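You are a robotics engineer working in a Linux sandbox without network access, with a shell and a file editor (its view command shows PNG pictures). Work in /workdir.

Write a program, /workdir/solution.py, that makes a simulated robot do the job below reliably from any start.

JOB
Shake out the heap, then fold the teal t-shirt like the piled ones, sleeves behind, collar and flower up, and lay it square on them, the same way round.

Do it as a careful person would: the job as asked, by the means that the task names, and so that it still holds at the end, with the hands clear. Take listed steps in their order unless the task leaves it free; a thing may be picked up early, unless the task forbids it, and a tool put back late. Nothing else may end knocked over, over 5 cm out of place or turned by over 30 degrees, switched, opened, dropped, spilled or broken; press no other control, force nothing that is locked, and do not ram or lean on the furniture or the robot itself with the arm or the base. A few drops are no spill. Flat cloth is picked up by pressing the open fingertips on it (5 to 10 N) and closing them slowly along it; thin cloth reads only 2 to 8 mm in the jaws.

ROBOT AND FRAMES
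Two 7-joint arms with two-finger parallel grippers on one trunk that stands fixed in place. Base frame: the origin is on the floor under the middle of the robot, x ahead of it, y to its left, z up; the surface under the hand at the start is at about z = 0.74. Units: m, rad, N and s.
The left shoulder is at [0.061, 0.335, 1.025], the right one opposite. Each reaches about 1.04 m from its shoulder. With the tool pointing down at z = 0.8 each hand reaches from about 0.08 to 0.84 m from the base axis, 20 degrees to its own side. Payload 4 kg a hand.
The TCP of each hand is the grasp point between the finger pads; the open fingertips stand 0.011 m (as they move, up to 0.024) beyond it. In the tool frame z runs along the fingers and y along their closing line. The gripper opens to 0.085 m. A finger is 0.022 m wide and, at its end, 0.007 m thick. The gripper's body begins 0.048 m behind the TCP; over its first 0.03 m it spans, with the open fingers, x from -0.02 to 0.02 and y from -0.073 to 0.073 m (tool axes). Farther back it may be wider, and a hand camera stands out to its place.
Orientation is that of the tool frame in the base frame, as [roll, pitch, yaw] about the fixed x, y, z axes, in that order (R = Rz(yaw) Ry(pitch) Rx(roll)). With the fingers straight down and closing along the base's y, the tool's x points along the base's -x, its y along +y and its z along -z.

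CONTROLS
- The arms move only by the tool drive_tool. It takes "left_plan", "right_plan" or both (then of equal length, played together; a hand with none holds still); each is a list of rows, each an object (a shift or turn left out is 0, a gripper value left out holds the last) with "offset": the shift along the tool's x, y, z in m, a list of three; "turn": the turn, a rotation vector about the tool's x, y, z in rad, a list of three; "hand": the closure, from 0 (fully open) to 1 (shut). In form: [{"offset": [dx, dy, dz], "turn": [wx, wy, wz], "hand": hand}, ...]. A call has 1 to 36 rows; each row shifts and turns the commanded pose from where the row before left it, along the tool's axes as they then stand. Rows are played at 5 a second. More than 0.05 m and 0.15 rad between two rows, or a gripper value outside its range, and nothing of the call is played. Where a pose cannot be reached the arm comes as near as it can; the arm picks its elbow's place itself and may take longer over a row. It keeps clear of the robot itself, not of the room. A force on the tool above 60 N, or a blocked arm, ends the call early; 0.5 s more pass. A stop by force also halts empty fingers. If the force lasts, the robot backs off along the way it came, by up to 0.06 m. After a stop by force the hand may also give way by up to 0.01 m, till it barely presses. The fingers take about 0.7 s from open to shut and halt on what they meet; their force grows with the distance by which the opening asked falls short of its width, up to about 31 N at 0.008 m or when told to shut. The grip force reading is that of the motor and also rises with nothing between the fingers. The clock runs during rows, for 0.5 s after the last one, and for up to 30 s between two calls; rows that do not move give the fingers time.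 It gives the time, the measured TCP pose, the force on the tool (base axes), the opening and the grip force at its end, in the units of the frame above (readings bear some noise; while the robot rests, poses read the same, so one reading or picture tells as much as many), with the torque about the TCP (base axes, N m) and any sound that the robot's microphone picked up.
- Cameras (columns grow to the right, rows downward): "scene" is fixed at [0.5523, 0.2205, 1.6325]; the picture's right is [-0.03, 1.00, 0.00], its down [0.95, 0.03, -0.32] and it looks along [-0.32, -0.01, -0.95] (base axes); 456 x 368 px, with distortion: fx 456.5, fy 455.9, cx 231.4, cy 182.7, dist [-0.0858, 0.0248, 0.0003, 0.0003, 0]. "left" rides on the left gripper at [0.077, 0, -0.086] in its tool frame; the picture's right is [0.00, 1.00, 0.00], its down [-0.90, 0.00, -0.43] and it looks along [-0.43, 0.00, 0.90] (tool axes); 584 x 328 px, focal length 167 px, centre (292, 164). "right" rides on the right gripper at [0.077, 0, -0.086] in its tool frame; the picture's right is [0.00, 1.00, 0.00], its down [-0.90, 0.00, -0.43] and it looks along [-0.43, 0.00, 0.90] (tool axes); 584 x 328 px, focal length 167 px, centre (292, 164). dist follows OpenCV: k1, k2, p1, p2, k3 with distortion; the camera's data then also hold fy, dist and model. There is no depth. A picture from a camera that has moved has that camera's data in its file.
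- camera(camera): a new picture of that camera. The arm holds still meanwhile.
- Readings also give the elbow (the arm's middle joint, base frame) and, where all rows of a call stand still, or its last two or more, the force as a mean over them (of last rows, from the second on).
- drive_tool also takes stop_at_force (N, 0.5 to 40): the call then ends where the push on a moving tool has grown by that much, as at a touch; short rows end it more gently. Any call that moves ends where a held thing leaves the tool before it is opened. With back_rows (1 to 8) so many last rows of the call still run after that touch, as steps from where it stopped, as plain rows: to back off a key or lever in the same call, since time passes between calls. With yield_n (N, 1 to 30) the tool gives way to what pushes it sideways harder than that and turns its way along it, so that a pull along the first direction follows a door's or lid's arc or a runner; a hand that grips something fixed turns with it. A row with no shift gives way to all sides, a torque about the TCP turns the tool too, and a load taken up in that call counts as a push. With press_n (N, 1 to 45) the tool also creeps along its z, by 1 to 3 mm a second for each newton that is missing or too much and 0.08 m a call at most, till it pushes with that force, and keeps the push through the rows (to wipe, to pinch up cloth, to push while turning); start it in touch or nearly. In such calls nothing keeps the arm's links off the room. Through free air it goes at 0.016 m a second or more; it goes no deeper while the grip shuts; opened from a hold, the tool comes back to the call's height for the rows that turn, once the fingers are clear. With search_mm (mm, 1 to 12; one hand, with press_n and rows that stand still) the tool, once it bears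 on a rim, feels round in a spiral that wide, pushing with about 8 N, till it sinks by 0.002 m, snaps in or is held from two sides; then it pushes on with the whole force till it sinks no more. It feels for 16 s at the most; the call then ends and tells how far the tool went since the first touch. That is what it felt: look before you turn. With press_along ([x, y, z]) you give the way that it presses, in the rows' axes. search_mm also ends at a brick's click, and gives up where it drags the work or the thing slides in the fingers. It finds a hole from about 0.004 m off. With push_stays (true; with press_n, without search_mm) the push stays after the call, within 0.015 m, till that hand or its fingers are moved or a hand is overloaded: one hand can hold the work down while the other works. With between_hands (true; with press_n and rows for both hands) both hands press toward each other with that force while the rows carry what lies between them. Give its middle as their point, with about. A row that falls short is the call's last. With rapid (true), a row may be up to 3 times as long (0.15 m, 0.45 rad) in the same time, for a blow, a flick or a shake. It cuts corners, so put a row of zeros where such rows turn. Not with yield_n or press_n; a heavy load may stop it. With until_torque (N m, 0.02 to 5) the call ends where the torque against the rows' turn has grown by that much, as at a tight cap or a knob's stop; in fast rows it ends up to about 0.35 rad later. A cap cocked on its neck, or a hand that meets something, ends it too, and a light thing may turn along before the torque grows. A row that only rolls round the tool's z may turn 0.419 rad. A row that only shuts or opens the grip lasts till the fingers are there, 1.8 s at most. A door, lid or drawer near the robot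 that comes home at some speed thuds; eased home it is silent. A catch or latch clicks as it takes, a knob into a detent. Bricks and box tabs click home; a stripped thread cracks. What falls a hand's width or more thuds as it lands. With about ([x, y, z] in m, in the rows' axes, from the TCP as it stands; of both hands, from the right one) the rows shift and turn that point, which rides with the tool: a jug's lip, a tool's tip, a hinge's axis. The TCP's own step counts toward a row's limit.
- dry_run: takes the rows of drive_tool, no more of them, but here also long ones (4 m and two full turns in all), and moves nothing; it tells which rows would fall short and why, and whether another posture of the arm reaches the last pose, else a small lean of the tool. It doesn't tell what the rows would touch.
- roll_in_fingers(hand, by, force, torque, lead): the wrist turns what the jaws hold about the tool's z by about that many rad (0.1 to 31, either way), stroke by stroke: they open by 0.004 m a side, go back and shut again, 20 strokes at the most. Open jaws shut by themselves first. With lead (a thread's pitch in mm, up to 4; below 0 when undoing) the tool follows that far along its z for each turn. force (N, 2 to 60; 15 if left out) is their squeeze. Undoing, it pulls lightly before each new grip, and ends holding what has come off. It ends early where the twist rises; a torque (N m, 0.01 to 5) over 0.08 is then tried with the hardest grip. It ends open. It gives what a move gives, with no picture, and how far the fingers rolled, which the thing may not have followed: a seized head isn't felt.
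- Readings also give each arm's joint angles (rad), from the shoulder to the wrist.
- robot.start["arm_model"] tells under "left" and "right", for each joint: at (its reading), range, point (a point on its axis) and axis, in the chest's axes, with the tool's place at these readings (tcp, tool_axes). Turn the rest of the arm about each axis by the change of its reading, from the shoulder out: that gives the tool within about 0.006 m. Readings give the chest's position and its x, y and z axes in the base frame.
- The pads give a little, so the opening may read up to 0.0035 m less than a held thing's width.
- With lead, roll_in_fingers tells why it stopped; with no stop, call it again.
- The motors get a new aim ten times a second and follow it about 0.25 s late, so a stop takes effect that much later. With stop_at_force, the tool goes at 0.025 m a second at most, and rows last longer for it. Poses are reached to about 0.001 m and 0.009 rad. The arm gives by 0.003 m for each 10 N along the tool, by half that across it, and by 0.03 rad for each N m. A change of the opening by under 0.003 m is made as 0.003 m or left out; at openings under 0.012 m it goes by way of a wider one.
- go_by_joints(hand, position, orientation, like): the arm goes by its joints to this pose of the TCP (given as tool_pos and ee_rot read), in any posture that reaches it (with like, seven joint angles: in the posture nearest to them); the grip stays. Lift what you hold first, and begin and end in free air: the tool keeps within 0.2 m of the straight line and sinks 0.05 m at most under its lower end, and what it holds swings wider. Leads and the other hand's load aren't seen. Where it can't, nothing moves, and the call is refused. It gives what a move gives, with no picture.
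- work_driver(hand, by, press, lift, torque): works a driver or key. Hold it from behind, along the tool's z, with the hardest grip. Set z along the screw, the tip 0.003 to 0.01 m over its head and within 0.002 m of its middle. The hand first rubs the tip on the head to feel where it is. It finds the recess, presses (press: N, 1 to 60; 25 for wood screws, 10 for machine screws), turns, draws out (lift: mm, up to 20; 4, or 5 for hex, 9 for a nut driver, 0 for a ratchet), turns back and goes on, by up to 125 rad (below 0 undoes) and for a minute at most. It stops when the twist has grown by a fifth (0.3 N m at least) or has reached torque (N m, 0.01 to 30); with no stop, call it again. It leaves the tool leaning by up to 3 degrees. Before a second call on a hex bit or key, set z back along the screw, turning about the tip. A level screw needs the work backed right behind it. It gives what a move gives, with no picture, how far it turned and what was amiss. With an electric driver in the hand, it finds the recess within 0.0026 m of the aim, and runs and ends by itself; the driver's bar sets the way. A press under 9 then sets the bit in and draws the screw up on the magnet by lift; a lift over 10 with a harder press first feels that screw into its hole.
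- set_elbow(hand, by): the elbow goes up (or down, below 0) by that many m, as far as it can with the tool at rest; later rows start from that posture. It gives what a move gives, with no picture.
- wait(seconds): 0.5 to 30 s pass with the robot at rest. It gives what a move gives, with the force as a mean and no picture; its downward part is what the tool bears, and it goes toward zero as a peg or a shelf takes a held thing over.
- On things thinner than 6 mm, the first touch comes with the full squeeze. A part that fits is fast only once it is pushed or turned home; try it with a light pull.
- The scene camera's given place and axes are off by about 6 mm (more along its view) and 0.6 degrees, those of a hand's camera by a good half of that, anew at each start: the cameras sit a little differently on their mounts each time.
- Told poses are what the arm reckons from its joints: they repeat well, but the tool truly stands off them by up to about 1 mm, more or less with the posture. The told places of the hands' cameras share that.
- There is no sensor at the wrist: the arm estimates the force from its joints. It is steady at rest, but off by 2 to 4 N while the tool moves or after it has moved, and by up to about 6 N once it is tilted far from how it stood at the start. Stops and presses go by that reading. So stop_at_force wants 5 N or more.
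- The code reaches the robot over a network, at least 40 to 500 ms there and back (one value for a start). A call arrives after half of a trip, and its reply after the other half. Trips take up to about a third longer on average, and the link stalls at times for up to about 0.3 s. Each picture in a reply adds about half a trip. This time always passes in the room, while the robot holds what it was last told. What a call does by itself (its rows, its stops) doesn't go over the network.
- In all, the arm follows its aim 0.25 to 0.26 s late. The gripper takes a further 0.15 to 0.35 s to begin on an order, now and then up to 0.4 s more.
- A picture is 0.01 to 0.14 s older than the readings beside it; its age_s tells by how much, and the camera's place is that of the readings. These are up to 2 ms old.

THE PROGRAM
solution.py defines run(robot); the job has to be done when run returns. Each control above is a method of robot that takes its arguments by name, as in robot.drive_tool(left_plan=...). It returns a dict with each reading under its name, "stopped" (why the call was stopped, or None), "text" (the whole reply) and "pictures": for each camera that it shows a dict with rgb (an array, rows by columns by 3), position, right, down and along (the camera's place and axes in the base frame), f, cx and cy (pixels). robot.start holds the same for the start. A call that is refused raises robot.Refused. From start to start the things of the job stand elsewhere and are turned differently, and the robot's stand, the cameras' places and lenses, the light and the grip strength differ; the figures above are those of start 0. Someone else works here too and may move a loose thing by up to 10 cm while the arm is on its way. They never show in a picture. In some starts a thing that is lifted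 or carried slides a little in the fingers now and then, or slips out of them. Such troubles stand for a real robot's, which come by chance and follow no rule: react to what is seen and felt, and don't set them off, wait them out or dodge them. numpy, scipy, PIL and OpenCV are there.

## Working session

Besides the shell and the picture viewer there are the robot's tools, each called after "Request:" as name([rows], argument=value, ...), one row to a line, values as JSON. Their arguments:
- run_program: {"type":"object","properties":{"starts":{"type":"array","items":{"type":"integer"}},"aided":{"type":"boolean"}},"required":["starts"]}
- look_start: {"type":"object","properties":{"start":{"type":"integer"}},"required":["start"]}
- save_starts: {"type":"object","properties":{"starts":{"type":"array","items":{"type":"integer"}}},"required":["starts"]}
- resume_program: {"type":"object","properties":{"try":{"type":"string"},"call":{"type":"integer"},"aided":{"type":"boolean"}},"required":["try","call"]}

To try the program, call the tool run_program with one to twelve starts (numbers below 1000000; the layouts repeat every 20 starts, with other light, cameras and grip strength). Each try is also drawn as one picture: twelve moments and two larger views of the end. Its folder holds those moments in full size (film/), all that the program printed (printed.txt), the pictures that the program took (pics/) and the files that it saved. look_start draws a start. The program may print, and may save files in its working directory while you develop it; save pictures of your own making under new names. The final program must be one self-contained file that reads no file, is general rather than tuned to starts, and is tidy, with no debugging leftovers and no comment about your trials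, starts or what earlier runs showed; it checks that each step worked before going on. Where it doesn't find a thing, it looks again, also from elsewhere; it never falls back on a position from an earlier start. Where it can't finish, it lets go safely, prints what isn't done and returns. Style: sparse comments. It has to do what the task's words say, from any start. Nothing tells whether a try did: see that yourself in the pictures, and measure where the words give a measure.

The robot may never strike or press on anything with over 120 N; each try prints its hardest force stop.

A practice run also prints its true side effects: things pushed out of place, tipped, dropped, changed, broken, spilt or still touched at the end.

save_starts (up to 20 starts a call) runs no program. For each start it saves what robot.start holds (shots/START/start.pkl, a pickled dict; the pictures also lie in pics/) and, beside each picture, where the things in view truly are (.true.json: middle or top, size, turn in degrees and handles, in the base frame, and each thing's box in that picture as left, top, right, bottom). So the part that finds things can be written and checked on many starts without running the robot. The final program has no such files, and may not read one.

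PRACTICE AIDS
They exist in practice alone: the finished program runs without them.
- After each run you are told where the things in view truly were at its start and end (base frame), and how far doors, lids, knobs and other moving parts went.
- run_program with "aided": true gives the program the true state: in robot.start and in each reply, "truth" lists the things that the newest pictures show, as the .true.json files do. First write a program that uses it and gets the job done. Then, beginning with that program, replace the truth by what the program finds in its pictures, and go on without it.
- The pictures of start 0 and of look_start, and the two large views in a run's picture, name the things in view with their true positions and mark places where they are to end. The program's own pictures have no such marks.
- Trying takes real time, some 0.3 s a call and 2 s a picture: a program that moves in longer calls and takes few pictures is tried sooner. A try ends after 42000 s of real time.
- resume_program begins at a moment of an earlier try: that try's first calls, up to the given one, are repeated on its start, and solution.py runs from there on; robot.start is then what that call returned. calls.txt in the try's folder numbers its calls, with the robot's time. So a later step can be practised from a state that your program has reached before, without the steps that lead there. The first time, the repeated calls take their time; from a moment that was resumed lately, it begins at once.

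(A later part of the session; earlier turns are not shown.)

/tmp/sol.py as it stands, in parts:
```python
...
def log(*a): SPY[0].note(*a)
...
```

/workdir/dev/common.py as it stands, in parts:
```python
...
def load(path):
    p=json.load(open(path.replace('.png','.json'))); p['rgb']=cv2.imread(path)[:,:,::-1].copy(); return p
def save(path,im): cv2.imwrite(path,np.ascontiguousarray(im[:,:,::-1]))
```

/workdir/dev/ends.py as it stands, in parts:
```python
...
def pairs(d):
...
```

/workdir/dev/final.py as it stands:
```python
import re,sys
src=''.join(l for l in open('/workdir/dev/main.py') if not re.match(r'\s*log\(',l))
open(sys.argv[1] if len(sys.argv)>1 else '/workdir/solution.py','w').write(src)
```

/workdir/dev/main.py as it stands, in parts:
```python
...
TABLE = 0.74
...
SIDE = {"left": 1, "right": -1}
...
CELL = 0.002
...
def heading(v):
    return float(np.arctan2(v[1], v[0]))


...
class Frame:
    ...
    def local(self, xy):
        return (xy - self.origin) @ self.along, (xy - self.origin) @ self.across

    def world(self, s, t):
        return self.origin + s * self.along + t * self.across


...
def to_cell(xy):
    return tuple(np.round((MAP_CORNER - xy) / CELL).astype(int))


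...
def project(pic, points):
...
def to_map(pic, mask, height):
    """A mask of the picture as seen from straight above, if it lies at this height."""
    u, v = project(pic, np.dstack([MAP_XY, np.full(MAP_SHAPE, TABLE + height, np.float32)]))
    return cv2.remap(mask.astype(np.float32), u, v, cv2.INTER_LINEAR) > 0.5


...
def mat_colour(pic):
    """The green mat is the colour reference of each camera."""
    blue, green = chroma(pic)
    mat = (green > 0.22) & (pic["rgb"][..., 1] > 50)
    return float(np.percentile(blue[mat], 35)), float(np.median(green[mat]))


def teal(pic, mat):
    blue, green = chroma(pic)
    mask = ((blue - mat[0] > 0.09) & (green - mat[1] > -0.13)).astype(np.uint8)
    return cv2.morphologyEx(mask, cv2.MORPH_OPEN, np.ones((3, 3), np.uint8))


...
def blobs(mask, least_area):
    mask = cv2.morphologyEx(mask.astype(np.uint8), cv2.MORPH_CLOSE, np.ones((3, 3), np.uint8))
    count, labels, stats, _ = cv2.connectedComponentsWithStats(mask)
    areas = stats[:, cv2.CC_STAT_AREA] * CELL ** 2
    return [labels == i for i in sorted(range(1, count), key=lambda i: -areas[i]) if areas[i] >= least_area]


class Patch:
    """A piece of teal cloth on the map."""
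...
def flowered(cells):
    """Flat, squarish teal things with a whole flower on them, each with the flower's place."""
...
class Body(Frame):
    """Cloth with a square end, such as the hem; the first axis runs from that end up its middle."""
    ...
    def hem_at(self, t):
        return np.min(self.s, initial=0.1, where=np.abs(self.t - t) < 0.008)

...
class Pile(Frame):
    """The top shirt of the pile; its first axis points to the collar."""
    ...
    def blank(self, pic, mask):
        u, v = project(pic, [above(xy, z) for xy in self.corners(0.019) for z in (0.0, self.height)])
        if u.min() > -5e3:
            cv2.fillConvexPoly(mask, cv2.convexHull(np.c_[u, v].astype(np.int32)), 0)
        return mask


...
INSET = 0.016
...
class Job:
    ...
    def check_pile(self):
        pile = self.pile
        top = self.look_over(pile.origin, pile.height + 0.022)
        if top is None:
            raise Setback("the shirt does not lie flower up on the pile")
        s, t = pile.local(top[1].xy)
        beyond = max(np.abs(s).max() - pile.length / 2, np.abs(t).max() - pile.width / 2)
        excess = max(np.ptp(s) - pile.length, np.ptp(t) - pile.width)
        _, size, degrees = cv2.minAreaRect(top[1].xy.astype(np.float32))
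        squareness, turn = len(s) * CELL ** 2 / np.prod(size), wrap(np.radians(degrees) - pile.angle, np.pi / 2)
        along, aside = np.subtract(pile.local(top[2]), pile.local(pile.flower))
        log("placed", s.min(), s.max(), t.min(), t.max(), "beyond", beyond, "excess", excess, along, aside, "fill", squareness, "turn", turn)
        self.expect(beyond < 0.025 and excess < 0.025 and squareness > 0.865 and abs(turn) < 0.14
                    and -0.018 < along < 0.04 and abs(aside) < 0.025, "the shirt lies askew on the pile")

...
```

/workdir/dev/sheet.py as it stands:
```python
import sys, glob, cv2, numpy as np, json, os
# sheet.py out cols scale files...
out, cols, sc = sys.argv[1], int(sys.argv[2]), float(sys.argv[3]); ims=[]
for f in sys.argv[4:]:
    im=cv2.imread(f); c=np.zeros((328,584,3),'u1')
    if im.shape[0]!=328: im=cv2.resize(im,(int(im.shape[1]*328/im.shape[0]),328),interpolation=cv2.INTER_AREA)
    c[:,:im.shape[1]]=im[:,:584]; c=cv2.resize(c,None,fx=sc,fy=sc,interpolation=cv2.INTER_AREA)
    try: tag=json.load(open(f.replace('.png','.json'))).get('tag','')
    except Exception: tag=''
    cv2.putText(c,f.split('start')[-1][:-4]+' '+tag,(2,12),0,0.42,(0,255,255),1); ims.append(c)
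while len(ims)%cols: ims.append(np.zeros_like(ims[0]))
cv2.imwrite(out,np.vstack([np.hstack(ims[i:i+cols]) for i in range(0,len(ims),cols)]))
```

View /tmp/ends21.png

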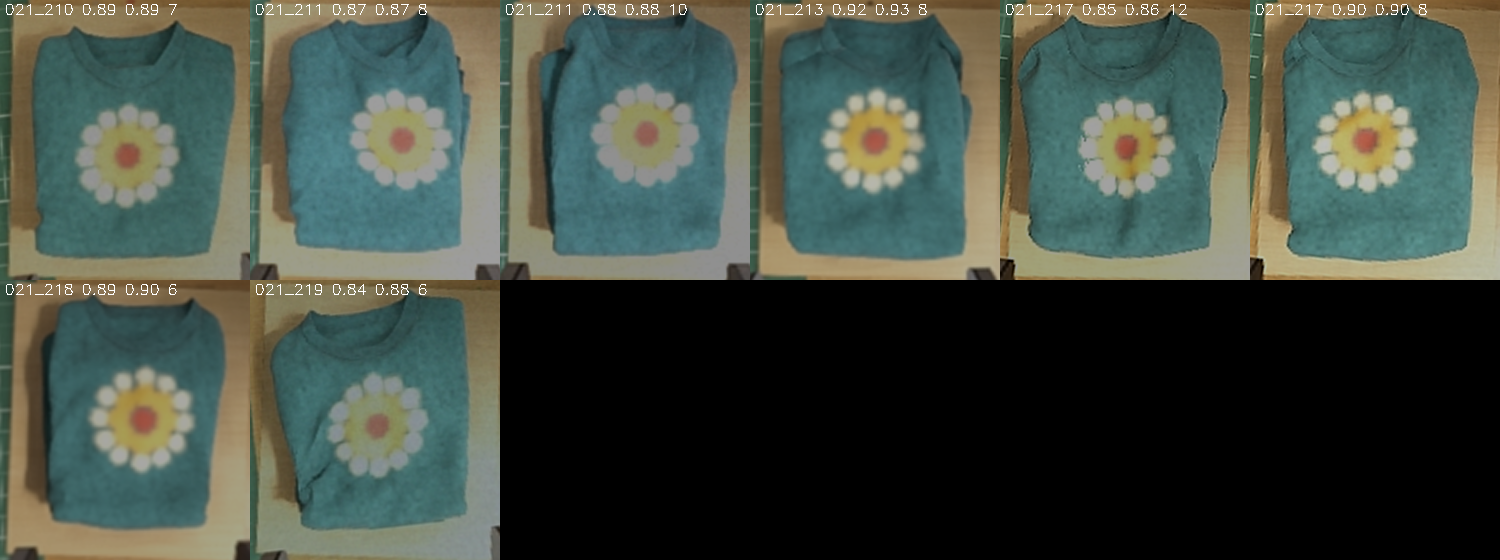

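```bash
cd /workdir; python3 dev/fin3.py /tmp/f21.png runs/021_start210:0.445,-0.183,-95 runs/021_start211:0.42,-0.208,-91 runs/021_start213:0.468,-0.17,-91 runs/021_start217:0.433,-0.221,-83 runs/021_start218:0.422,-0.186,-92 runs/021_start219:0.418,-0.231,-97; python3 dev/stages2.py /tmp/s21.png runs/021_* runs/017_*; ls shots | tr '\n' ' '; cat shots/0/pics/*right*.true.json 2>/dev/null | head -60 || true
```

```text
runs/021_start210 123_right.png s [-0.117  0.11 ] t [-0.109  0.09 ] fill 0.893
runs/021_start211 314_right.png s [-0.113  0.123] t [-0.105  0.083] fill 0.882
runs/021_start213 218_right.png s [-0.12   0.119] t [-0.088  0.101] fill 0.912
runs/021_start217 386_right.png s [-0.125  0.119] t [-0.097  0.092] fill 0.898
runs/021_start218 158_right.png s [-0.109  0.113] t [-0.096  0.08 ] fill 0.903
runs/021_start219 141_right.png s [-0.109  0.125] t [-0.091  0.104] fill 0.84
021_start210 flat [[0.155, 0.156], [-0.155, -0.156]] near [0.07  0.087 0.096] far [-0.078 -0.089 -0.091] w [0.148 0.176 0.187] L 0.420 pk 0.206 ang 93 -1.3 x 0.51 y 0.45
021_start211 flat [[0.161, 0.155], [-0.156, -0.151]] near [0.073 0.079 0.074] far [-0.076 -0.088 -0.09 ] w [0.148 0.167 0.164] L 0.418 pk 0.216 ang 95 1.4 x 0.52 y 0.41
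021_start211 flat [[0.159, 0.157], [-0.159, -0.156]] near [0.063 0.079 0.095] far [-0.082 -0.091 -0.091] w [0.145 0.17  0.186] L 0.405 pk 0.223 ang 90 5.3 x 0.55 y 0.45
021_start213 flat [[0.159, 0.158], [-0.159, -0.158]] near [0.081 0.09  0.085] far [-0.075 -0.089 -0.095] w [0.156 0.179 0.18 ] L 0.412 pk 0.207 ang 89 -2.4 x 0.54 y 0.46
021_start217 flat [[0.156, 0.153], [-0.158, -0.154]] near [0.064 0.081 0.09 ] far [-0.09  -0.099 -0.104] w [0.154 0.181 0.194] L 0.421 pk 0.212 ang 90 -3.1 x 0.54 y 0.44
021_start217 flat [[0.16, 0.158], [-0.158, -0.157]] near [0.074 0.085 0.096] far [-0.076 -0.087 -0.088] w [0.151 0.172 0.185] L 0.409 pk 0.217 ang 91 -0.3 x 0.53 y 0.46
021_start218 flat [[0.16, 0.16], [-0.16, -0.159]] near [0.076 0.08  0.088] far [-0.069 -0.077 -0.084] w [0.145 0.157 0.172] L 0.423 pk 0.213 ang 96 -1.1 x 0.49 y 0.41
021_start219 flat [[0.157, 0.158], [-0.159, -0.158]] near [0.071 0.081 0.09 ] far [-0.08  -0.092 -0.097] w [0.151 0.173 0.187] L 0.423 pk 0.205 ang 90 -2.4 x 0.54 y 0.45
017_start141 flat [[0.164, 0.159], [-0.163, -0.159]] near [0.085 0.093 0.092] far [-0.069 -0.077 -0.086] w [0.155 0.17  0.178] L 0.431 pk 0.211 ang 96 -3.2 x 0.50 y 0.40
017_start142 flat [[0.155, 0.16], [-0.156, -0.16]] near [0.075 0.084 0.09 ] far [-0.076 -0.084 -0.09 ] w [0.151 0.167 0.18 ] L 0.434 pk 0.224 ang 91 0.6 x 0.53 y 0.43
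017_start147 flat [[0.159, 0.158], [-0.158, -0.158]] near [0.072 0.083 0.087] far [-0.08  -0.086 -0.092] w [0.152 0.169 0.179] L 0.428 pk 0.208 ang 90 -2.3 x 0.54 y 0.44
017_start154 flat [[0.159, 0.157], [-0.16, -0.156]] near [0.075 0.08  0.079] far [-0.074 -0.089 -0.103] w [0.149 0.169 0.181] L 0.426 pk 0.202 ang 87 -0.4 x 0.55 y 0.44
017_start156 flat [[0.157, 0.156], [-0.156, -0.155]] near [0.076 0.087 0.094] far [-0.08  -0.092 -0.098] w [0.156 0.18  0.192] L 0.424 pk 0.206 ang 86 -2.6 x 0.56 y 0.45
017_start159 flat [[0.157, 0.158], [-0.155, -0.157]] near [0.074 0.089 0.093] far [-0.075 -0.083 -0.091] w [0.149 0.172 0.185] L 0.423 pk 0.213 ang 90 -2.5 x 0.53 y 0.43
0 1 10 100 101 103 107 11 110 111 114 115 116 117 118 119 12 13 14 15 16 17 18 19 2 3 4 5 6 7 8 9 {"time_s": 0.0, "things": [{"name": "teal t-shirt", "centre": [0.435, 0.339, 0.775], "corners": [[0.541, 0.31, 0.742], [0.436, 0.432, 0.747], [0.331, 0.348, 0.747], [0.441, 0.219, 0.751]], "top_z": 0.857, "own_corners": [[0.442, 0.383, 0.741], [0.462, 0.333, 0.742], [0.445, 0.223, 0.741], [0.377, 0.379, 0.741]], "lies_open": 0.18, "neck": [0.434, 0.309, 0.797], "box": [359, 102, 488, 193]}, {"name": "folded teal t-shirt", "centre": [0.442, -0.136, 0.78], "size": [0.189, 0.229, 0.021], "yaw": -109.0, "tilt": 0, "foot_top_z": [0.77, 0.791], "box": [155, 96, 248, 198]}, {"name": "folded teal t-shirt", "centre": [0.436, -0.142, 0.759], "size": [0.189, 0.229, 0.021], "yaw": -111.0, "tilt": 0, "foot_top_z": [0.747, 0.771], "box": [165, 91, 250, 150]}, {"name": "pile board", "centre": [0.439, -0.14, 0.744], "size": [0.28, 0.32, 0.009], "yaw": -110.0, "tilt": 0, "foot_top_z": [0.74, 0.749], "box": [138, 52, 284, 217]}]}
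```

View /tmp/f21.png

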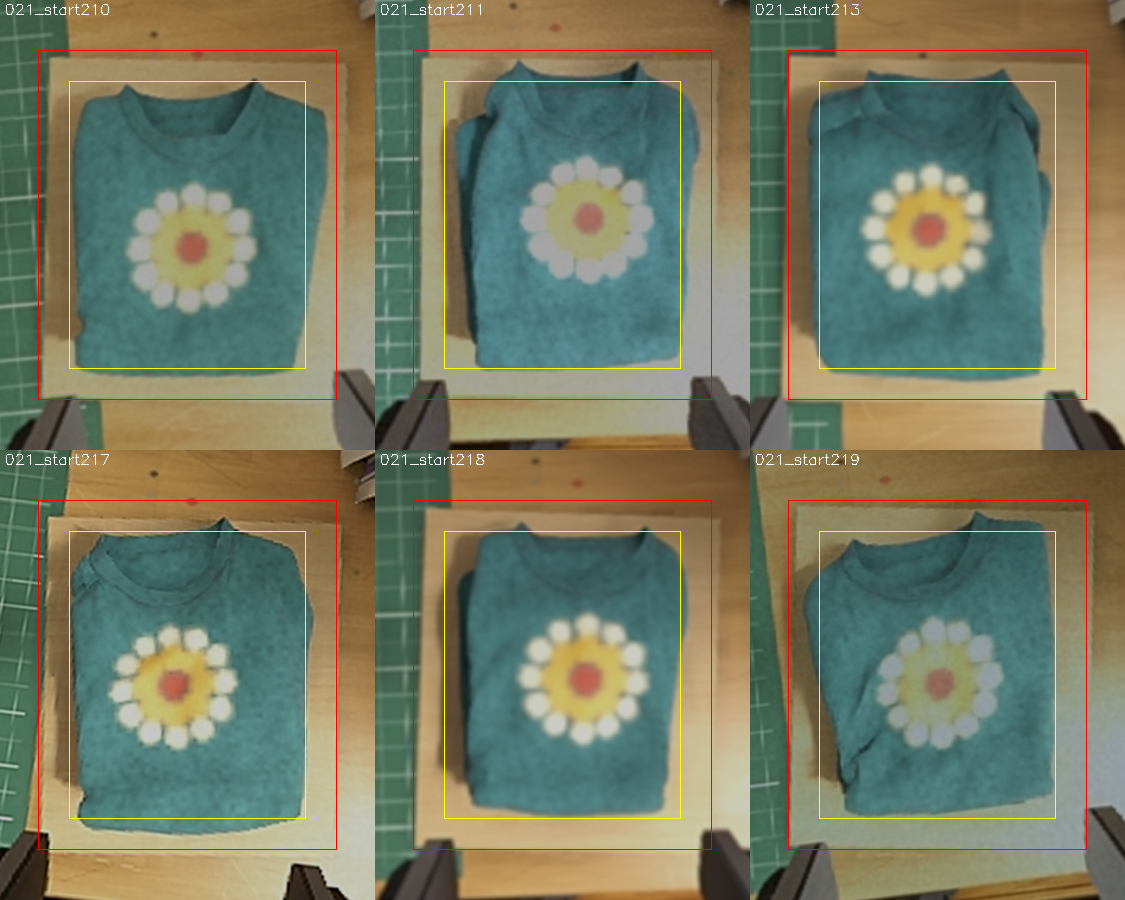

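View /tmp/s21.png

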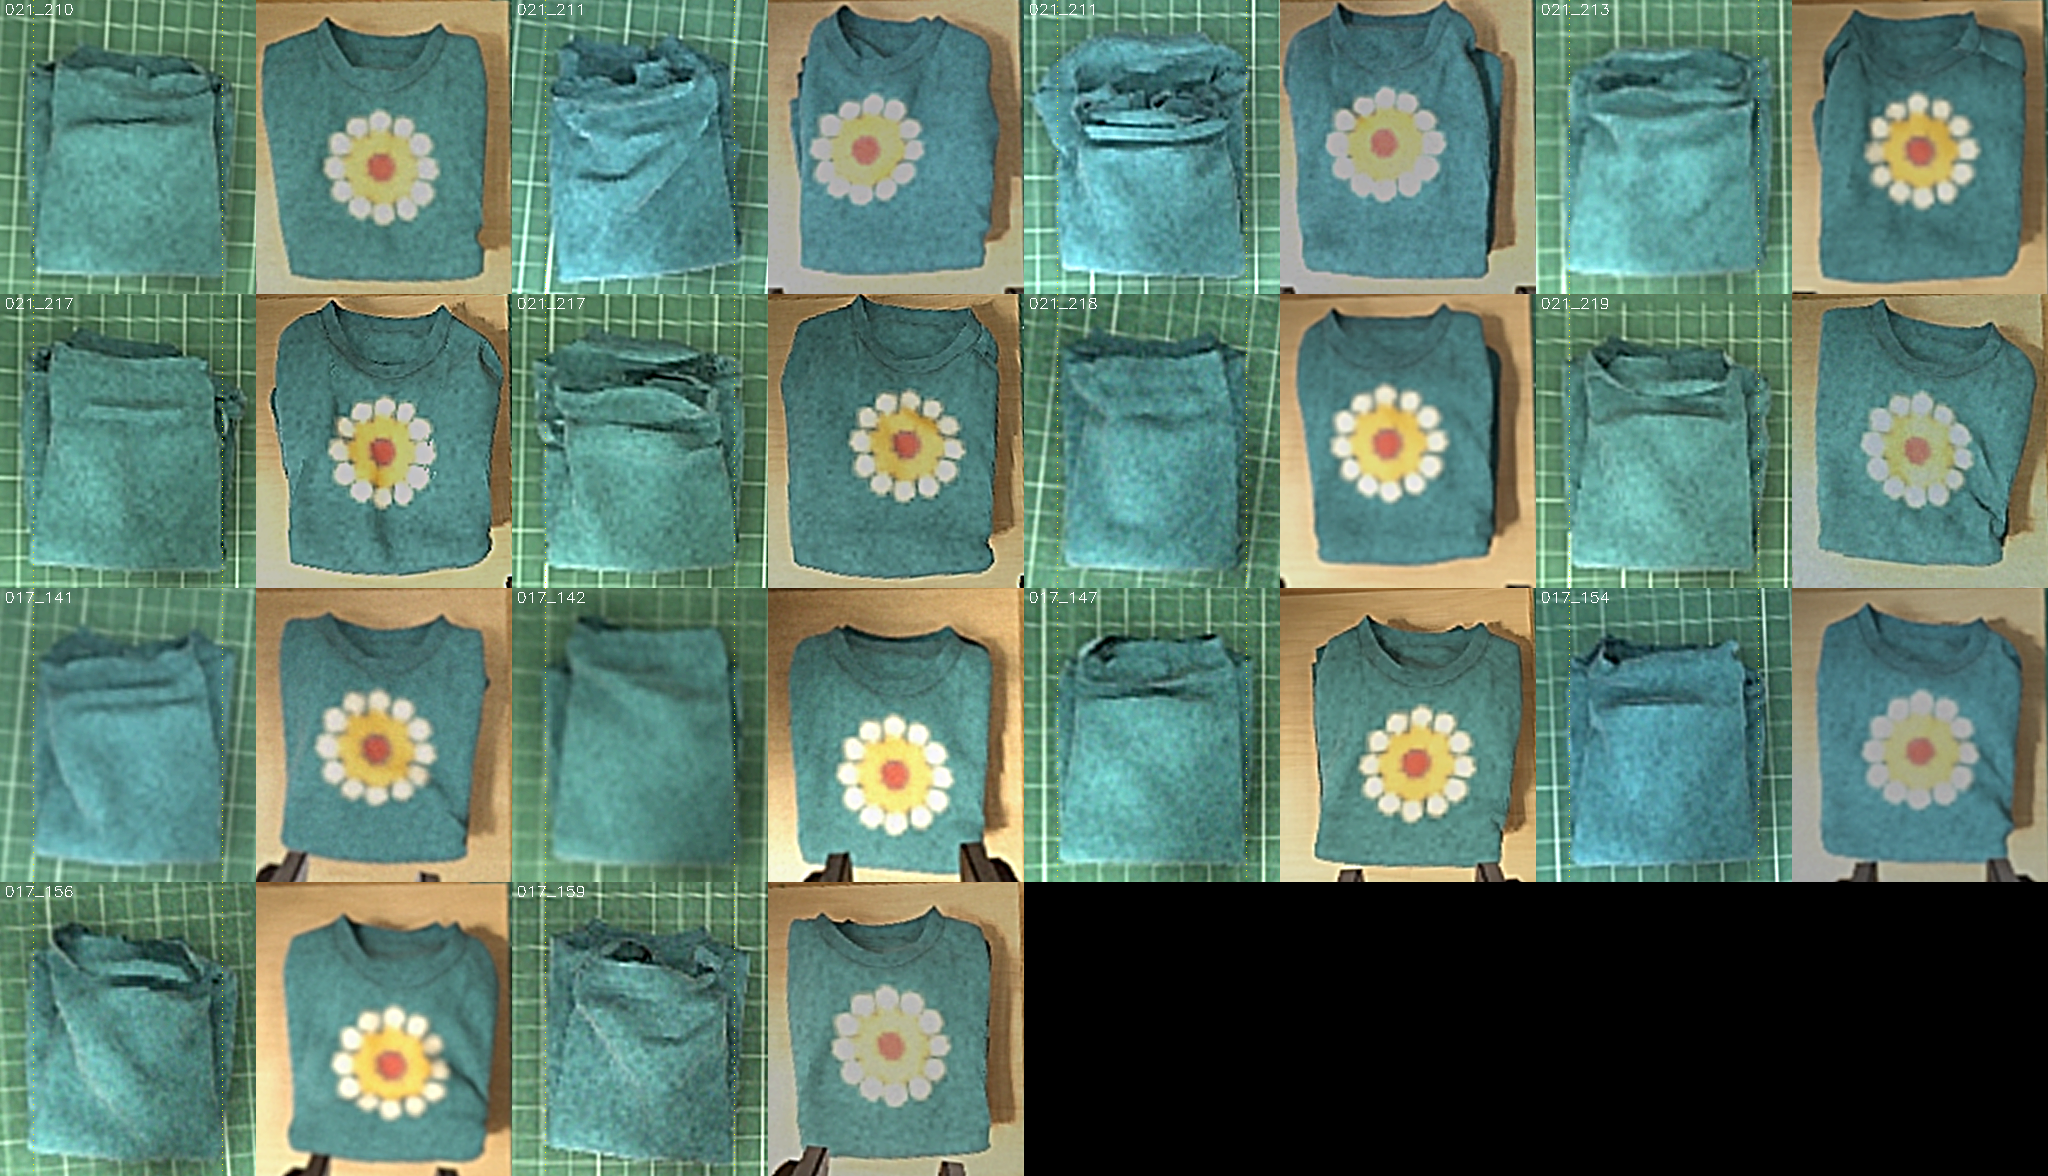

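```bash
cd /workdir; cat > dev/skew.py <<'EOF'
import sys; sys.path.insert(0,'/workdir/dev')
from ends import *
import pickle
num=lambda f:int(re.findall(r'(\d+)_(?:left|right)',f)[0])
def drift(patch,pile,pic,mat,xy,height):
    now = ndimage.binary_fill_holes(to_map(pic, pile.blank(pic, teal(pic,mat)), height))
    (i, j), half, most = to_cell(xy), 20, 6
    before, nw = (np.pad(m, half + most).astype(np.float32) for m in (patch.mask, now))
    window = before[i + most:i + most + 2 * half + 1, j + most:j + most + 2 * half + 1]
    size = 2 * (half + most) + 1
    misfit = cv2.matchTemplate(nw[i:i + size, j:j + size], window, cv2.TM_SQDIFF) / window.size
    shifts = np.moveaxis(np.indices(misfit.shape), 0, -1) - most
    best = np.unravel_index((misfit + 0.0006 * (shifts ** 2).sum(2)).argmin(), misfit.shape)
    return -CELL * shifts[best], now
R=[]; ims=[]
for d in sys.argv[1:]:
    dbg=os.path.exists(d+'/log.txt')
    fl=sorted(glob.glob(d+('/c*_left.png' if dbg else '/pics/*_left.png'))); fr=sorted(glob.glob(d+('/c*_right.png' if dbg else '/pics/*_right.png')))
    if not fl: continue
    sv=[f for f in fl if load(f)['position'][2]>1.2][1:]
    matl=mat_colour(load(sv[0]))
    for mat,h,m,c in pairs(d):
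        p=load(m); pile=Pile(*flowered(to_map(p,teal(p,mat),h))[0],h)
        last=[f for f in sv if num(f)<num(m)][-4:]; ang=np.pi/2; bs=[]
        for k,f in enumerate(last):
            p=load(f); hh=0.006 if k==0 else 0.012
            pa=Patch(blobs(to_map(p,pile.blank(p,teal(p,matl)),hh),0.008)[0]); b=Body(pa,ang+np.radians(np.arange(-15,16,3) if k==0 else np.arange(-9,10,3))); ang=b.angle; bs.append(b)
        flat,_,st,pk=bs
        off=max(pk.width/2-0.022,0.063); g={}; dr={}
        for hand,side in SIDE.items():
            xy=pk.world(pk.hem_at(-side*off)+INSET,-side*off)
            f=[f for f in (fl if side>0 else fr) if num(f)>num(m)][0]
            dr[hand],now=drift(pk.patch,pile,load(f),matl if side>0 else mat,xy,0.015); g[hand]=xy+dr[hand]
        la=heading(g['left']-g['right'])+np.pi/2
        ds=(dr['left']-dr['right'])@pk.along
        s,t=st.local(st.patch.xy); mid=lambda x:(t[np.abs(s-x)<0.012].min()+t[np.abs(s-x)<0.012].max())/2
        xs=np.arange(0.2,0.37,0.02); ca=st.angle+np.polyfit(xs,[mid(x) for x in xs],1)[0]
        cm=heading(pk.patch.middle-(g['left']+g['right'])/2)
        p=load(c); pa,f=flowered(to_map(p,teal(p,mat),h+0.022))[0]; s,t=pile.local(pa.xy)
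        rect=cv2.minAreaRect(pa.xy.astype('f4')); turn=(rect[2]-np.degrees(pile.angle)+45)%90-45
        ts=np.arange(-0.055,0.056,0.01)+t.mean(); ft=-np.polyfit(ts,[s[np.abs(t-x)<0.004].min() for x in ts],1)[0]
        xs=np.arange(-0.08,0.071,0.01); ax=np.polyfit(xs,[(t[np.abs(s-x)<0.004].min()+t[np.abs(s-x)<0.004].max())/2 for x in xs],1)[0]
        row=[np.degrees(la-pk.angle),np.degrees(la-ca),np.degrees(la-flat.angle),np.degrees(la-cm),ds*1000,np.degrees(la)-90,turn,np.degrees(ft),np.degrees(ax),1000*t.mean()]
        R.append(row); print(d[5:],np.round(row,1))
R=np.array(R); np.save('/tmp/skew.npy',R)
print('la-pk la-collarhalf la-flat la-cm ds la | turn foldtilt axis tmean')
print('mean',R.mean(0).round(1)); print('sd',R.std(0).round(1)); print(np.corrcoef(R.T)[6:].round(2))
EOF
python3 dev/skew.py runs/021_* runs/017_* runs/016_* runs/015_* runs/014_* 2>&1 | tail -60
```

```text
021_start210 [ 3.1  2.2  3.4  0.5  4.1  5.   1.   0.8 -2.7 -5.1]
021_start211 [ 3.2  5.   3.7  3.6 -2.5 10.   0.1 -2.9 -0.3 -1.2]
021_start211 [ -7.2  -4.7  -0.2  -5.4  -2.2  -2.1   0.1   2.2  -0.7 -10.9]
021_start213 [ 2.3  0.8 -1.3  1.8 -3.9 -0.9  1.1 -2.5  1.   1.3]
021_start217 [ 1.1 -1.6 -0.1  0.6  0.5 -1.6  2.4 -1.4 -1.1  2.9]
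021_start217 [ 2.2  0.7  1.8  1.1 -0.1  3.1  1.2 -0.1 -0.4 -3.2]
021_start218 [ 0.4 -0.7 -0.9  0.9 -2.5  5.8 -2.8 -0.8 -2.7 -5.7]
021_start219 [ 2.4 -0.5  0.2  1.8  0.3 -0.1  6.2  3.1  5.5 -1.8]
017_start141 [ 2.4 -0.3 -1.3  6.9  1.7  4.9  2.8  2.8  2.7 -2.9]
017_start142 [-1.8 -0.5 -0.8 -1.4  0.3  0.1  0.2  6.3 -0.  -4.8]
017_start147 [ 0.3 -1.3 -1.6  0.1 -4.  -2.4  0.6  0.9  1.6  7.6]
017_start154 [ 1.2  1.7 -1.1 -0.9 -3.8 -1.8  4.3  2.   1.2 -2.5]
017_start156 [ 0.  -2.4 -2.2 -1.8 -3.7 -6.5  3.   0.  -0.2  6. ]
017_start159 [-4.3 -6.1 -6.5 -4.6 -2.1 -6.8 -2.4  0.  -1.5 -4.5]
016_start200 [ 0.7 -0.2  0.6 -1.3  0.3  8.6  2.8  1.9  1.5  0.7]
016_start201 [ 3.8  3.7  3.3  1.4 -2.   5.8  5.8 -2.6  5.2  0.1]
016_start201 [-1.5 -3.3 -1.3 -4.1 -1.9 -2.6  2.2  0.  -1.5 -9.7]
016_start201 [ 3.1  2.9  1.6  2.2 -2.   3.2  4.1  2.5  3.5  5.9]
016_start203 [-1.6 -3.3 -4.7  0.9 -4.2 -4.4 -3.6 -1.2 -3.1  0.8]
016_start207 [ 2.1  0.4  0.5  0.9 -2.   6.  -0.7 -1.  -3.  -1.2]
016_start214 [ 0.8 -2.9 -3.  -2.9 -7.5  7.1 -1.9 -2.  -2.3 -0.8]
016_start216 [ 3.7  3.1  2.9  5.3  3.4 12.2 -4.1  0.3 -0.7 -7.6]
015_start122 [-0.2 -2.7 -4.5  1.6 -7.5 -4.5  2.7  2.1  2.1  9. ]
015_start122 [-0.9 -1.4 -3.   1.2 -6.2  5.3 -1.1 -3.4  1.   3.1]
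015_start130 [4.6 2.2 7.7 6.  4.  6.4 3.7 0.7 1.3 3.7]
015_start130 [2.2 2.4 2.8 2.6 6.2 7.4 0.8 1.7 1.7 0.7]
015_start131 [-1.   0.3  1.5 -0.4 -2.1  0.9  4.6  0.8  1.  -1.7]
015_start132 [ 1.3 -0.1 -0.8  2.5 -5.7 -1.8 -0.7 -0.4 -1.7  6.3]
015_start132 [ 1.3 -1.8 -2.8  1.5 -2.2  5.9  4.2  4.   1.9  5.6]
015_start133 [  2.8   1.7   0.    2.8   4.3   0.8   0.6  -0.2  -0.2 -14.1]
015_start133 [ 4.   2.7  3.4  3.5  4.1  3.4  3.1  2.4  1.7 -4.5]
015_start135 [ 1.4  2.   2.9  3.6  2.2  4.6  2.9  3.6  1.8 -2.6]
015_start135 [ 3.5  2.6  4.   4.8  4.5 11.7  2.5  0.5  4.6 -4.9]
014_start202 [-3.1 -6.1 -9.1 -1.5 -6.   2.4  3.3  0.1  2.3  6.7]
014_start204 [ 1.9 -1.6 -2.6 -0.3 -5.7  8.6 -2.1  0.3 -0.5 -0.7]
014_start205 [-2.8 -2.4 -4.1 -3.7 -6.   0.2 -0.3 -2.  -2.3  2.4]
014_start206 [ 1.3  0.5  2.8 -3.  -1.6  4.5 -3.8 -0.2 -5.   0.7]
014_start208 [-1.7 -2.3 -3.6 -2.8 -4.  -1.7  0.8 -0.5  0.4  1.8]
014_start209 [-0.2 -1.2 -5.1  2.7 -5.5 -3.3 -2.8 -1.5 -2.9  0.1]
la-pk la-collarhalf la-flat la-cm ds la | turn foldtilt axis tmean
mean [ 0.8 -0.3 -0.5  0.7 -1.6  2.4  1.   0.4  0.2 -0.6]
sd [2.5 2.6 3.3 2.9 3.6 4.9 2.7 2.  2.4 5.1]
[[ 0.24  0.22  0.24  0.18  0.22 -0.04  1.    0.4   0.79  0.2 ]
 [-0.02  0.03  0.14  0.09  0.39 -0.03  0.4   1.    0.36 -0.09]
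 [ 0.3   0.28  0.2   0.4   0.24  0.18  0.79  0.36  1.    0.19]
 [ 0.03 -0.16 -0.28  0.05 -0.5  -0.17  0.2  -0.09  0.19  1.  ]]
```

```bash
cd /workdir; cat > dev/hist.py <<'EOF'
import sys; sys.path.insert(0,'/workdir/dev')
from ends import *
num=lambda f:int(re.findall(r'(\d+)_(?:left|right)',f)[0])
ims=[]
for d in sys.argv[2:]:
    fl=sorted(glob.glob(d+'/pics/*_left.png')); sv=[f for f in fl if load(f)['position'][2]>1.2][1:]
    matl=mat_colour(load(sv[0]))
    mat,h,m,c=next(pairs(d)); p=load(m); pile=Pile(*flowered(to_map(p,teal(p,mat),h))[0],h)
    for f in sv[1:]:
        p=load(f); res=0.003; X,Y=np.meshgrid(np.arange(0.85,0.2,-res),np.arange(0.62,-0.1,-res),indexing='ij')
        U,V=project(p,np.dstack([X,Y,np.full_like(X,TABLE+0.006)])); im=cv2.remap(p['rgb'],U,V,cv2.INTER_LINEAR)[:215,:240].copy()
        bl=blobs(to_map(p,pile.blank(p,teal(p,matl)),0.006),0.008)
        if bl:
            b=Body(Patch(bl[0]),np.radians(np.arange(0,360,3))); cv2.putText(im,f'{b.match:.3f} w{b.width:.3f} L{b.length:.3f}',(2,210),0,0.45,(255,255,0),1)
        cv2.putText(im,f'{d[-3:]} {num(f)}',(2,12),0,0.45,(255,255,0),1); ims.append(im)
    while len(ims)%8: ims.append(ims[0]*0)
cv2.imwrite(sys.argv[1],np.vstack([np.hstack(ims[i:i+8]) for i in range(0,len(ims),8)])[...,::-1])
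EOF
python3 dev/hist.py /tmp/h1.png runs/021_start213 runs/021_start217; python3 dev/hist.py /tmp/h2.png runs/021_start211 runs/021_start218 runs/021_start219
```

```text
(no output)
```

View /tmp/h1.png

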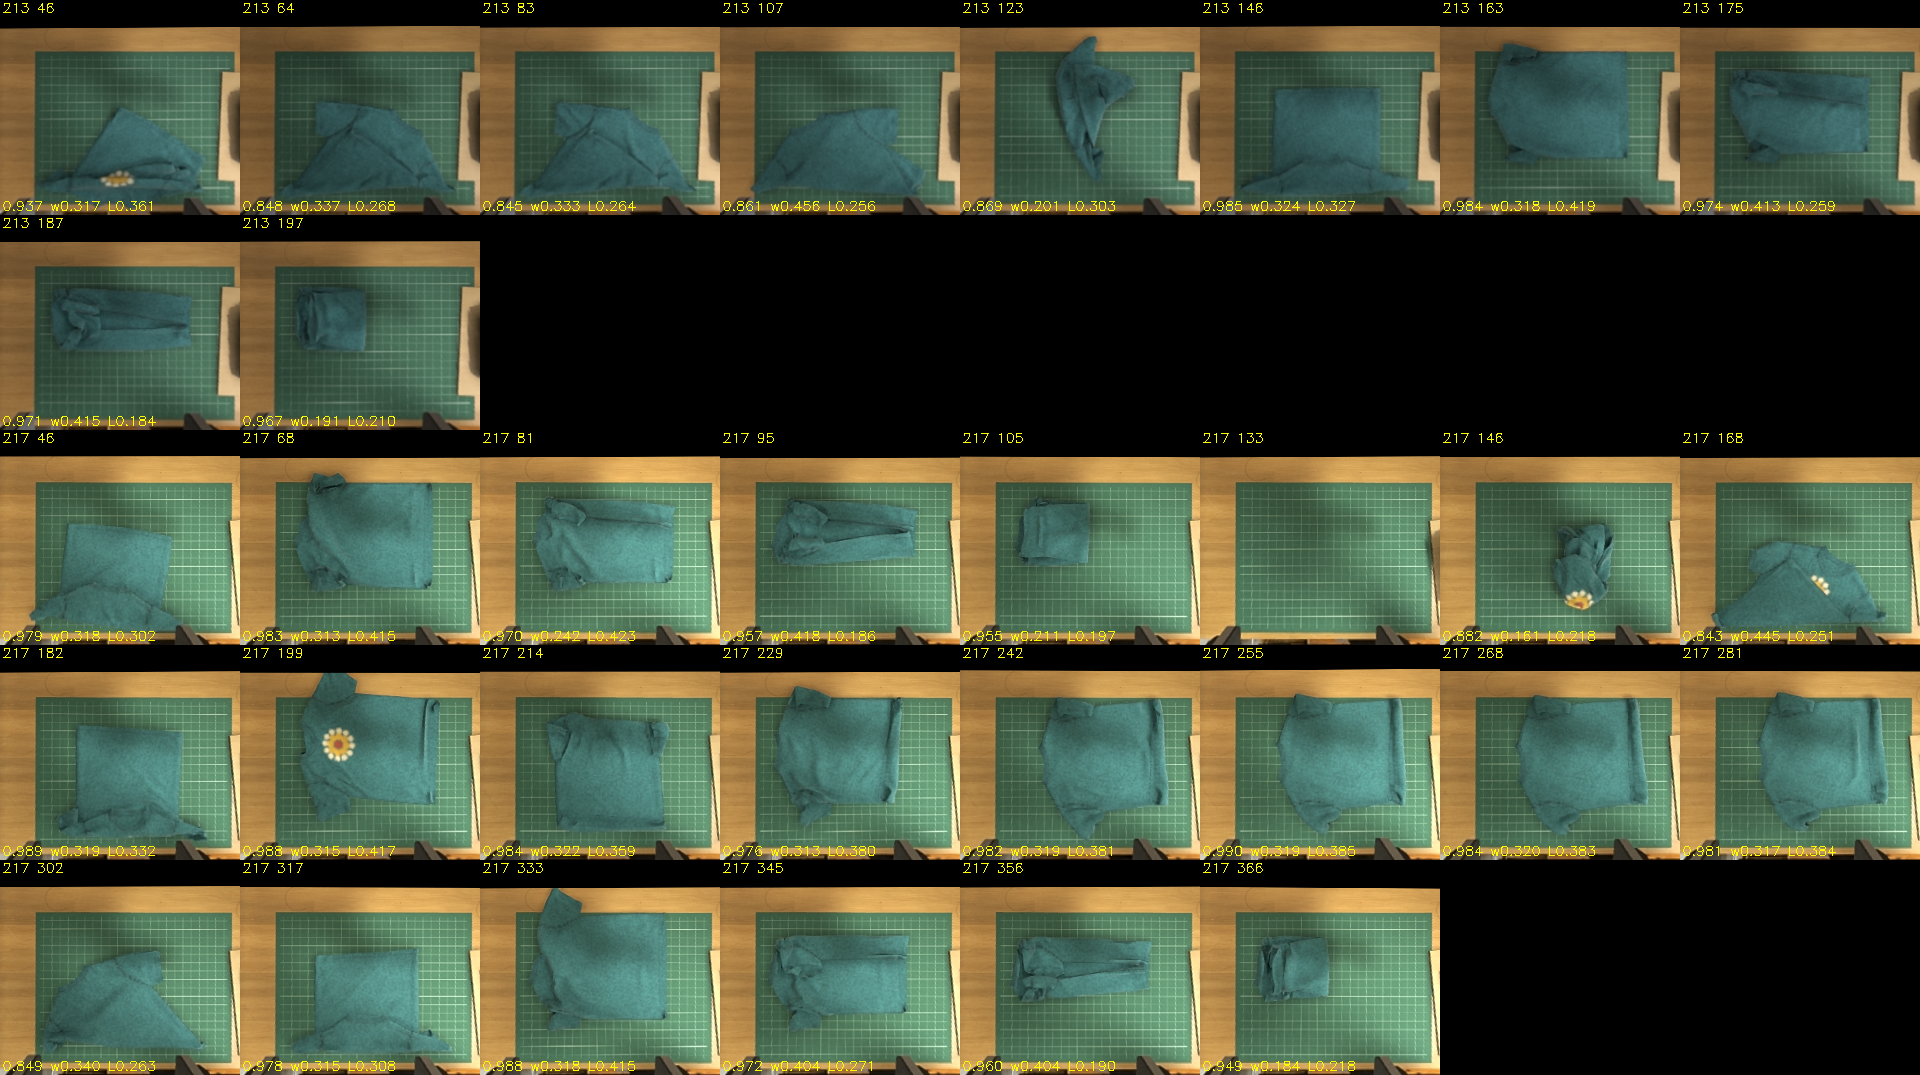

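View /tmp/h2.png

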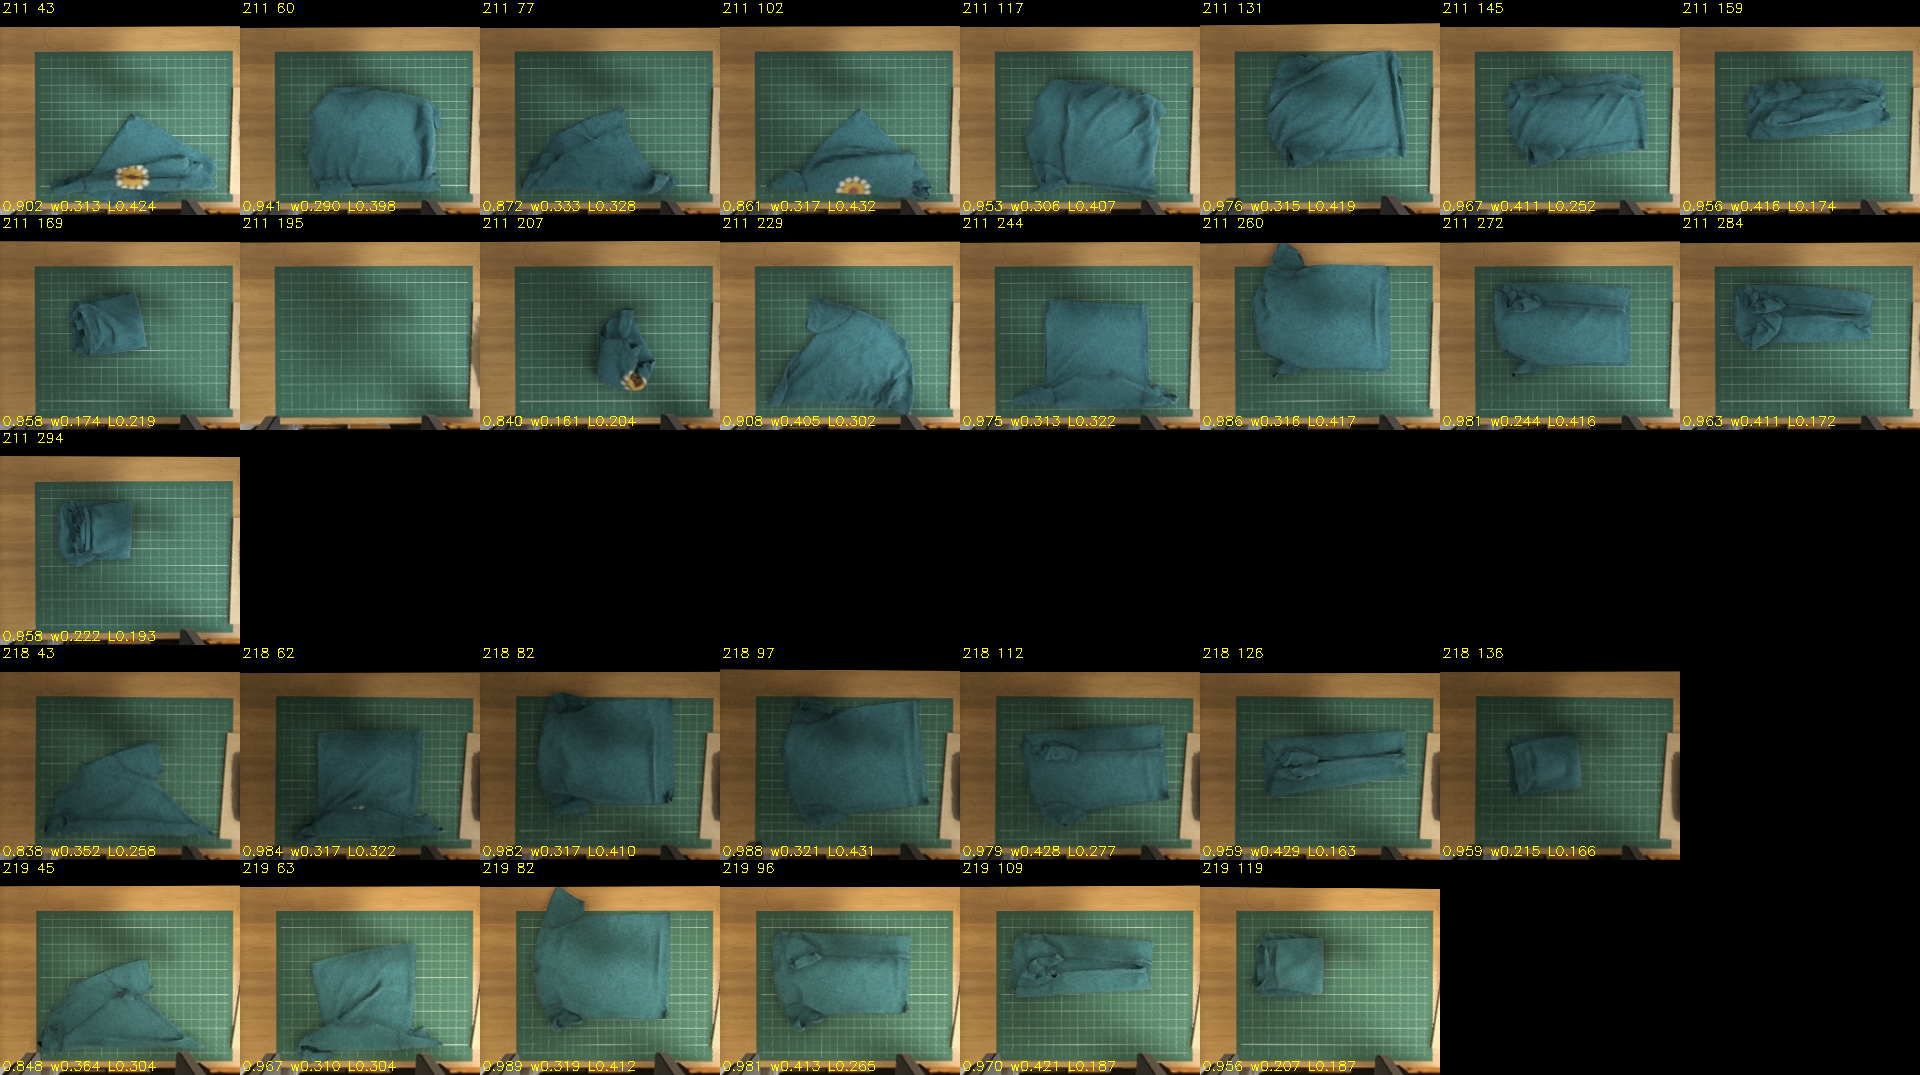

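```bash
cd /workdir; sed -n 90,115p runs/021_start213/calls.txt | cut -c1-200; ls runs/021_start213/pics/*.png | sed -n 28,40p; cat runs/021_start213/printed.txt; python3 dev/sheet.py /tmp/c.png 3 1.0 $(ls runs/021_start213/pics/*.png | awk -F/ '{n=substr($NF,1,3)+0; if(n>=107&&n<=123)print}'); grep -il "stop\|slip\|left the" runs/021_*/calls.txt
```

```text
90 248.1 s drive_tool
91 251.4 s drive_tool
92 254.3 s drive_tool
93 257.9 s go_by_joints
94 261.8 s go_by_joints
95 262.1 s camera
96 262.7 s camera
97 264.4 s drive_tool
98 266.6 s drive_tool
99 266.9 s camera
100 271.7 s drive_tool
101 276.9 s drive_tool
102 280.9 s drive_tool
103 281.2 s camera
104 283.7 s drive_tool
105 284.0 s camera
106 292.7 s drive_tool
107 295.2 s drive_tool
108 298.5 s drive_tool
109 304.0 s drive_tool
110 306.8 s drive_tool
111 310.0 s drive_tool
112 313.4 s go_by_joints
113 317.8 s go_by_joints
114 318.1 s camera
115 318.7 s camera
runs/021_start213/pics/107_left.png
runs/021_start213/pics/109_left.png
runs/021_start213/pics/110_right.png
runs/021_start213/pics/122_right.png
runs/021_start213/pics/123_left.png
runs/021_start213/pics/127_left.png
runs/021_start213/pics/132_right.png
runs/021_start213/pics/134_right.png
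runs/021_start213/pics/145_right.png
runs/021_start213/pics/146_left.png
runs/021_start213/pics/149_left.png
runs/021_start213/pics/150_right.png
runs/021_start213/pics/162_right.png
```

View /tmp/c.png

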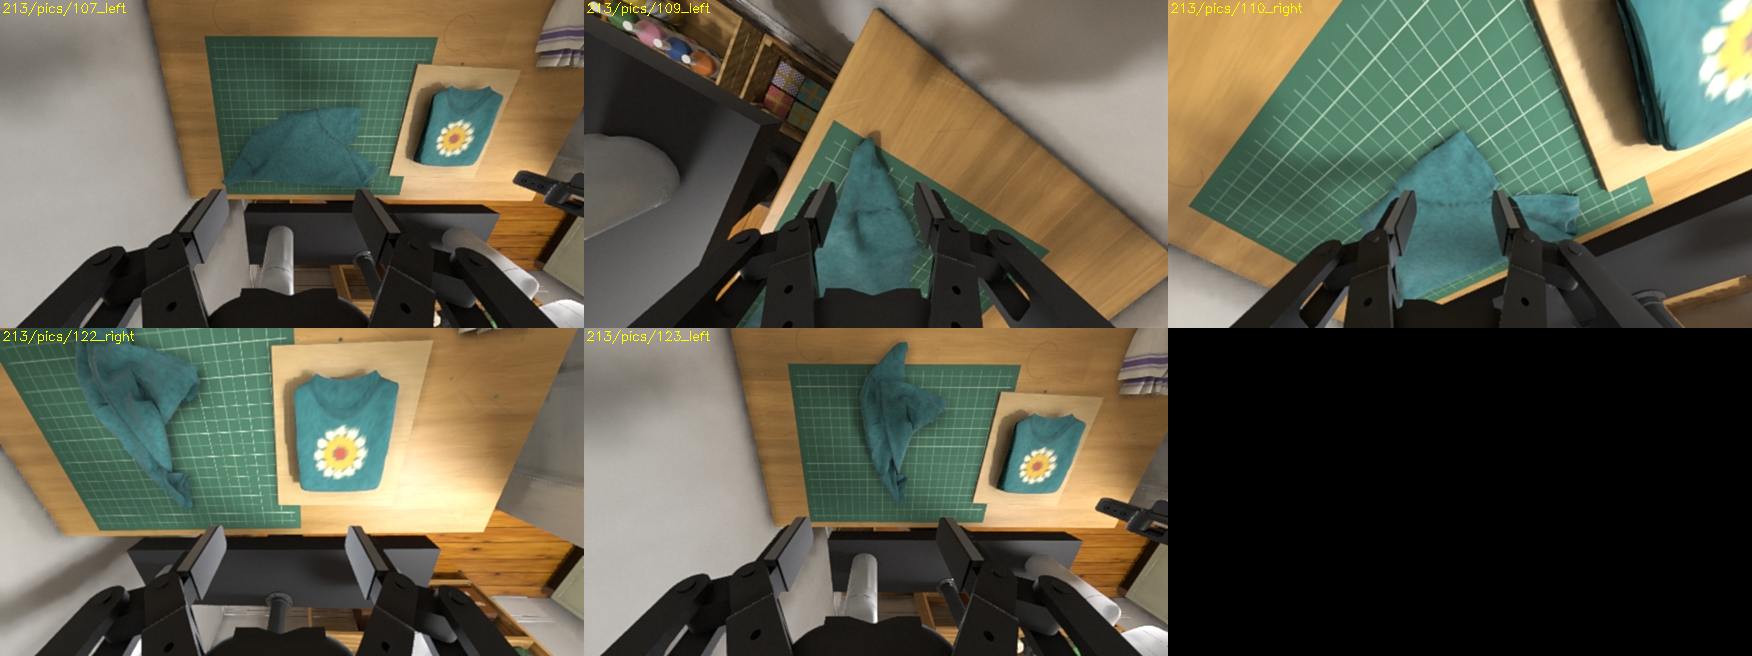

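```bash
cd /workdir; python3 - <<'EOF'
p='/workdir/dev/main.py'; s=open(p).read()
a='beyond < 0.025 and excess < 0.025 and squareness > 0.865 and abs(turn) < 0.14'
assert s.count(a)==1
s=s.replace(a,'beyond < 0.025 and excess < 0.03 and squareness > 0.865 and abs(turn) < 0.09')
open(p,'w').write(s)
EOF
cd dev; python3 final.py; cd ..; diff solution.py dev/old/final_021.py; cp solution.py dev/old/final_022.py; cp dev/main.py dev/old/main_022.py; python3 -c "import solution"
```

```text
940c940
<         self.expect(beyond < 0.025 and excess < 0.03 and squareness > 0.865 and abs(turn) < 0.09
---
>         self.expect(beyond < 0.025 and excess < 0.025 and squareness > 0.865 and abs(turn) < 0.14
```

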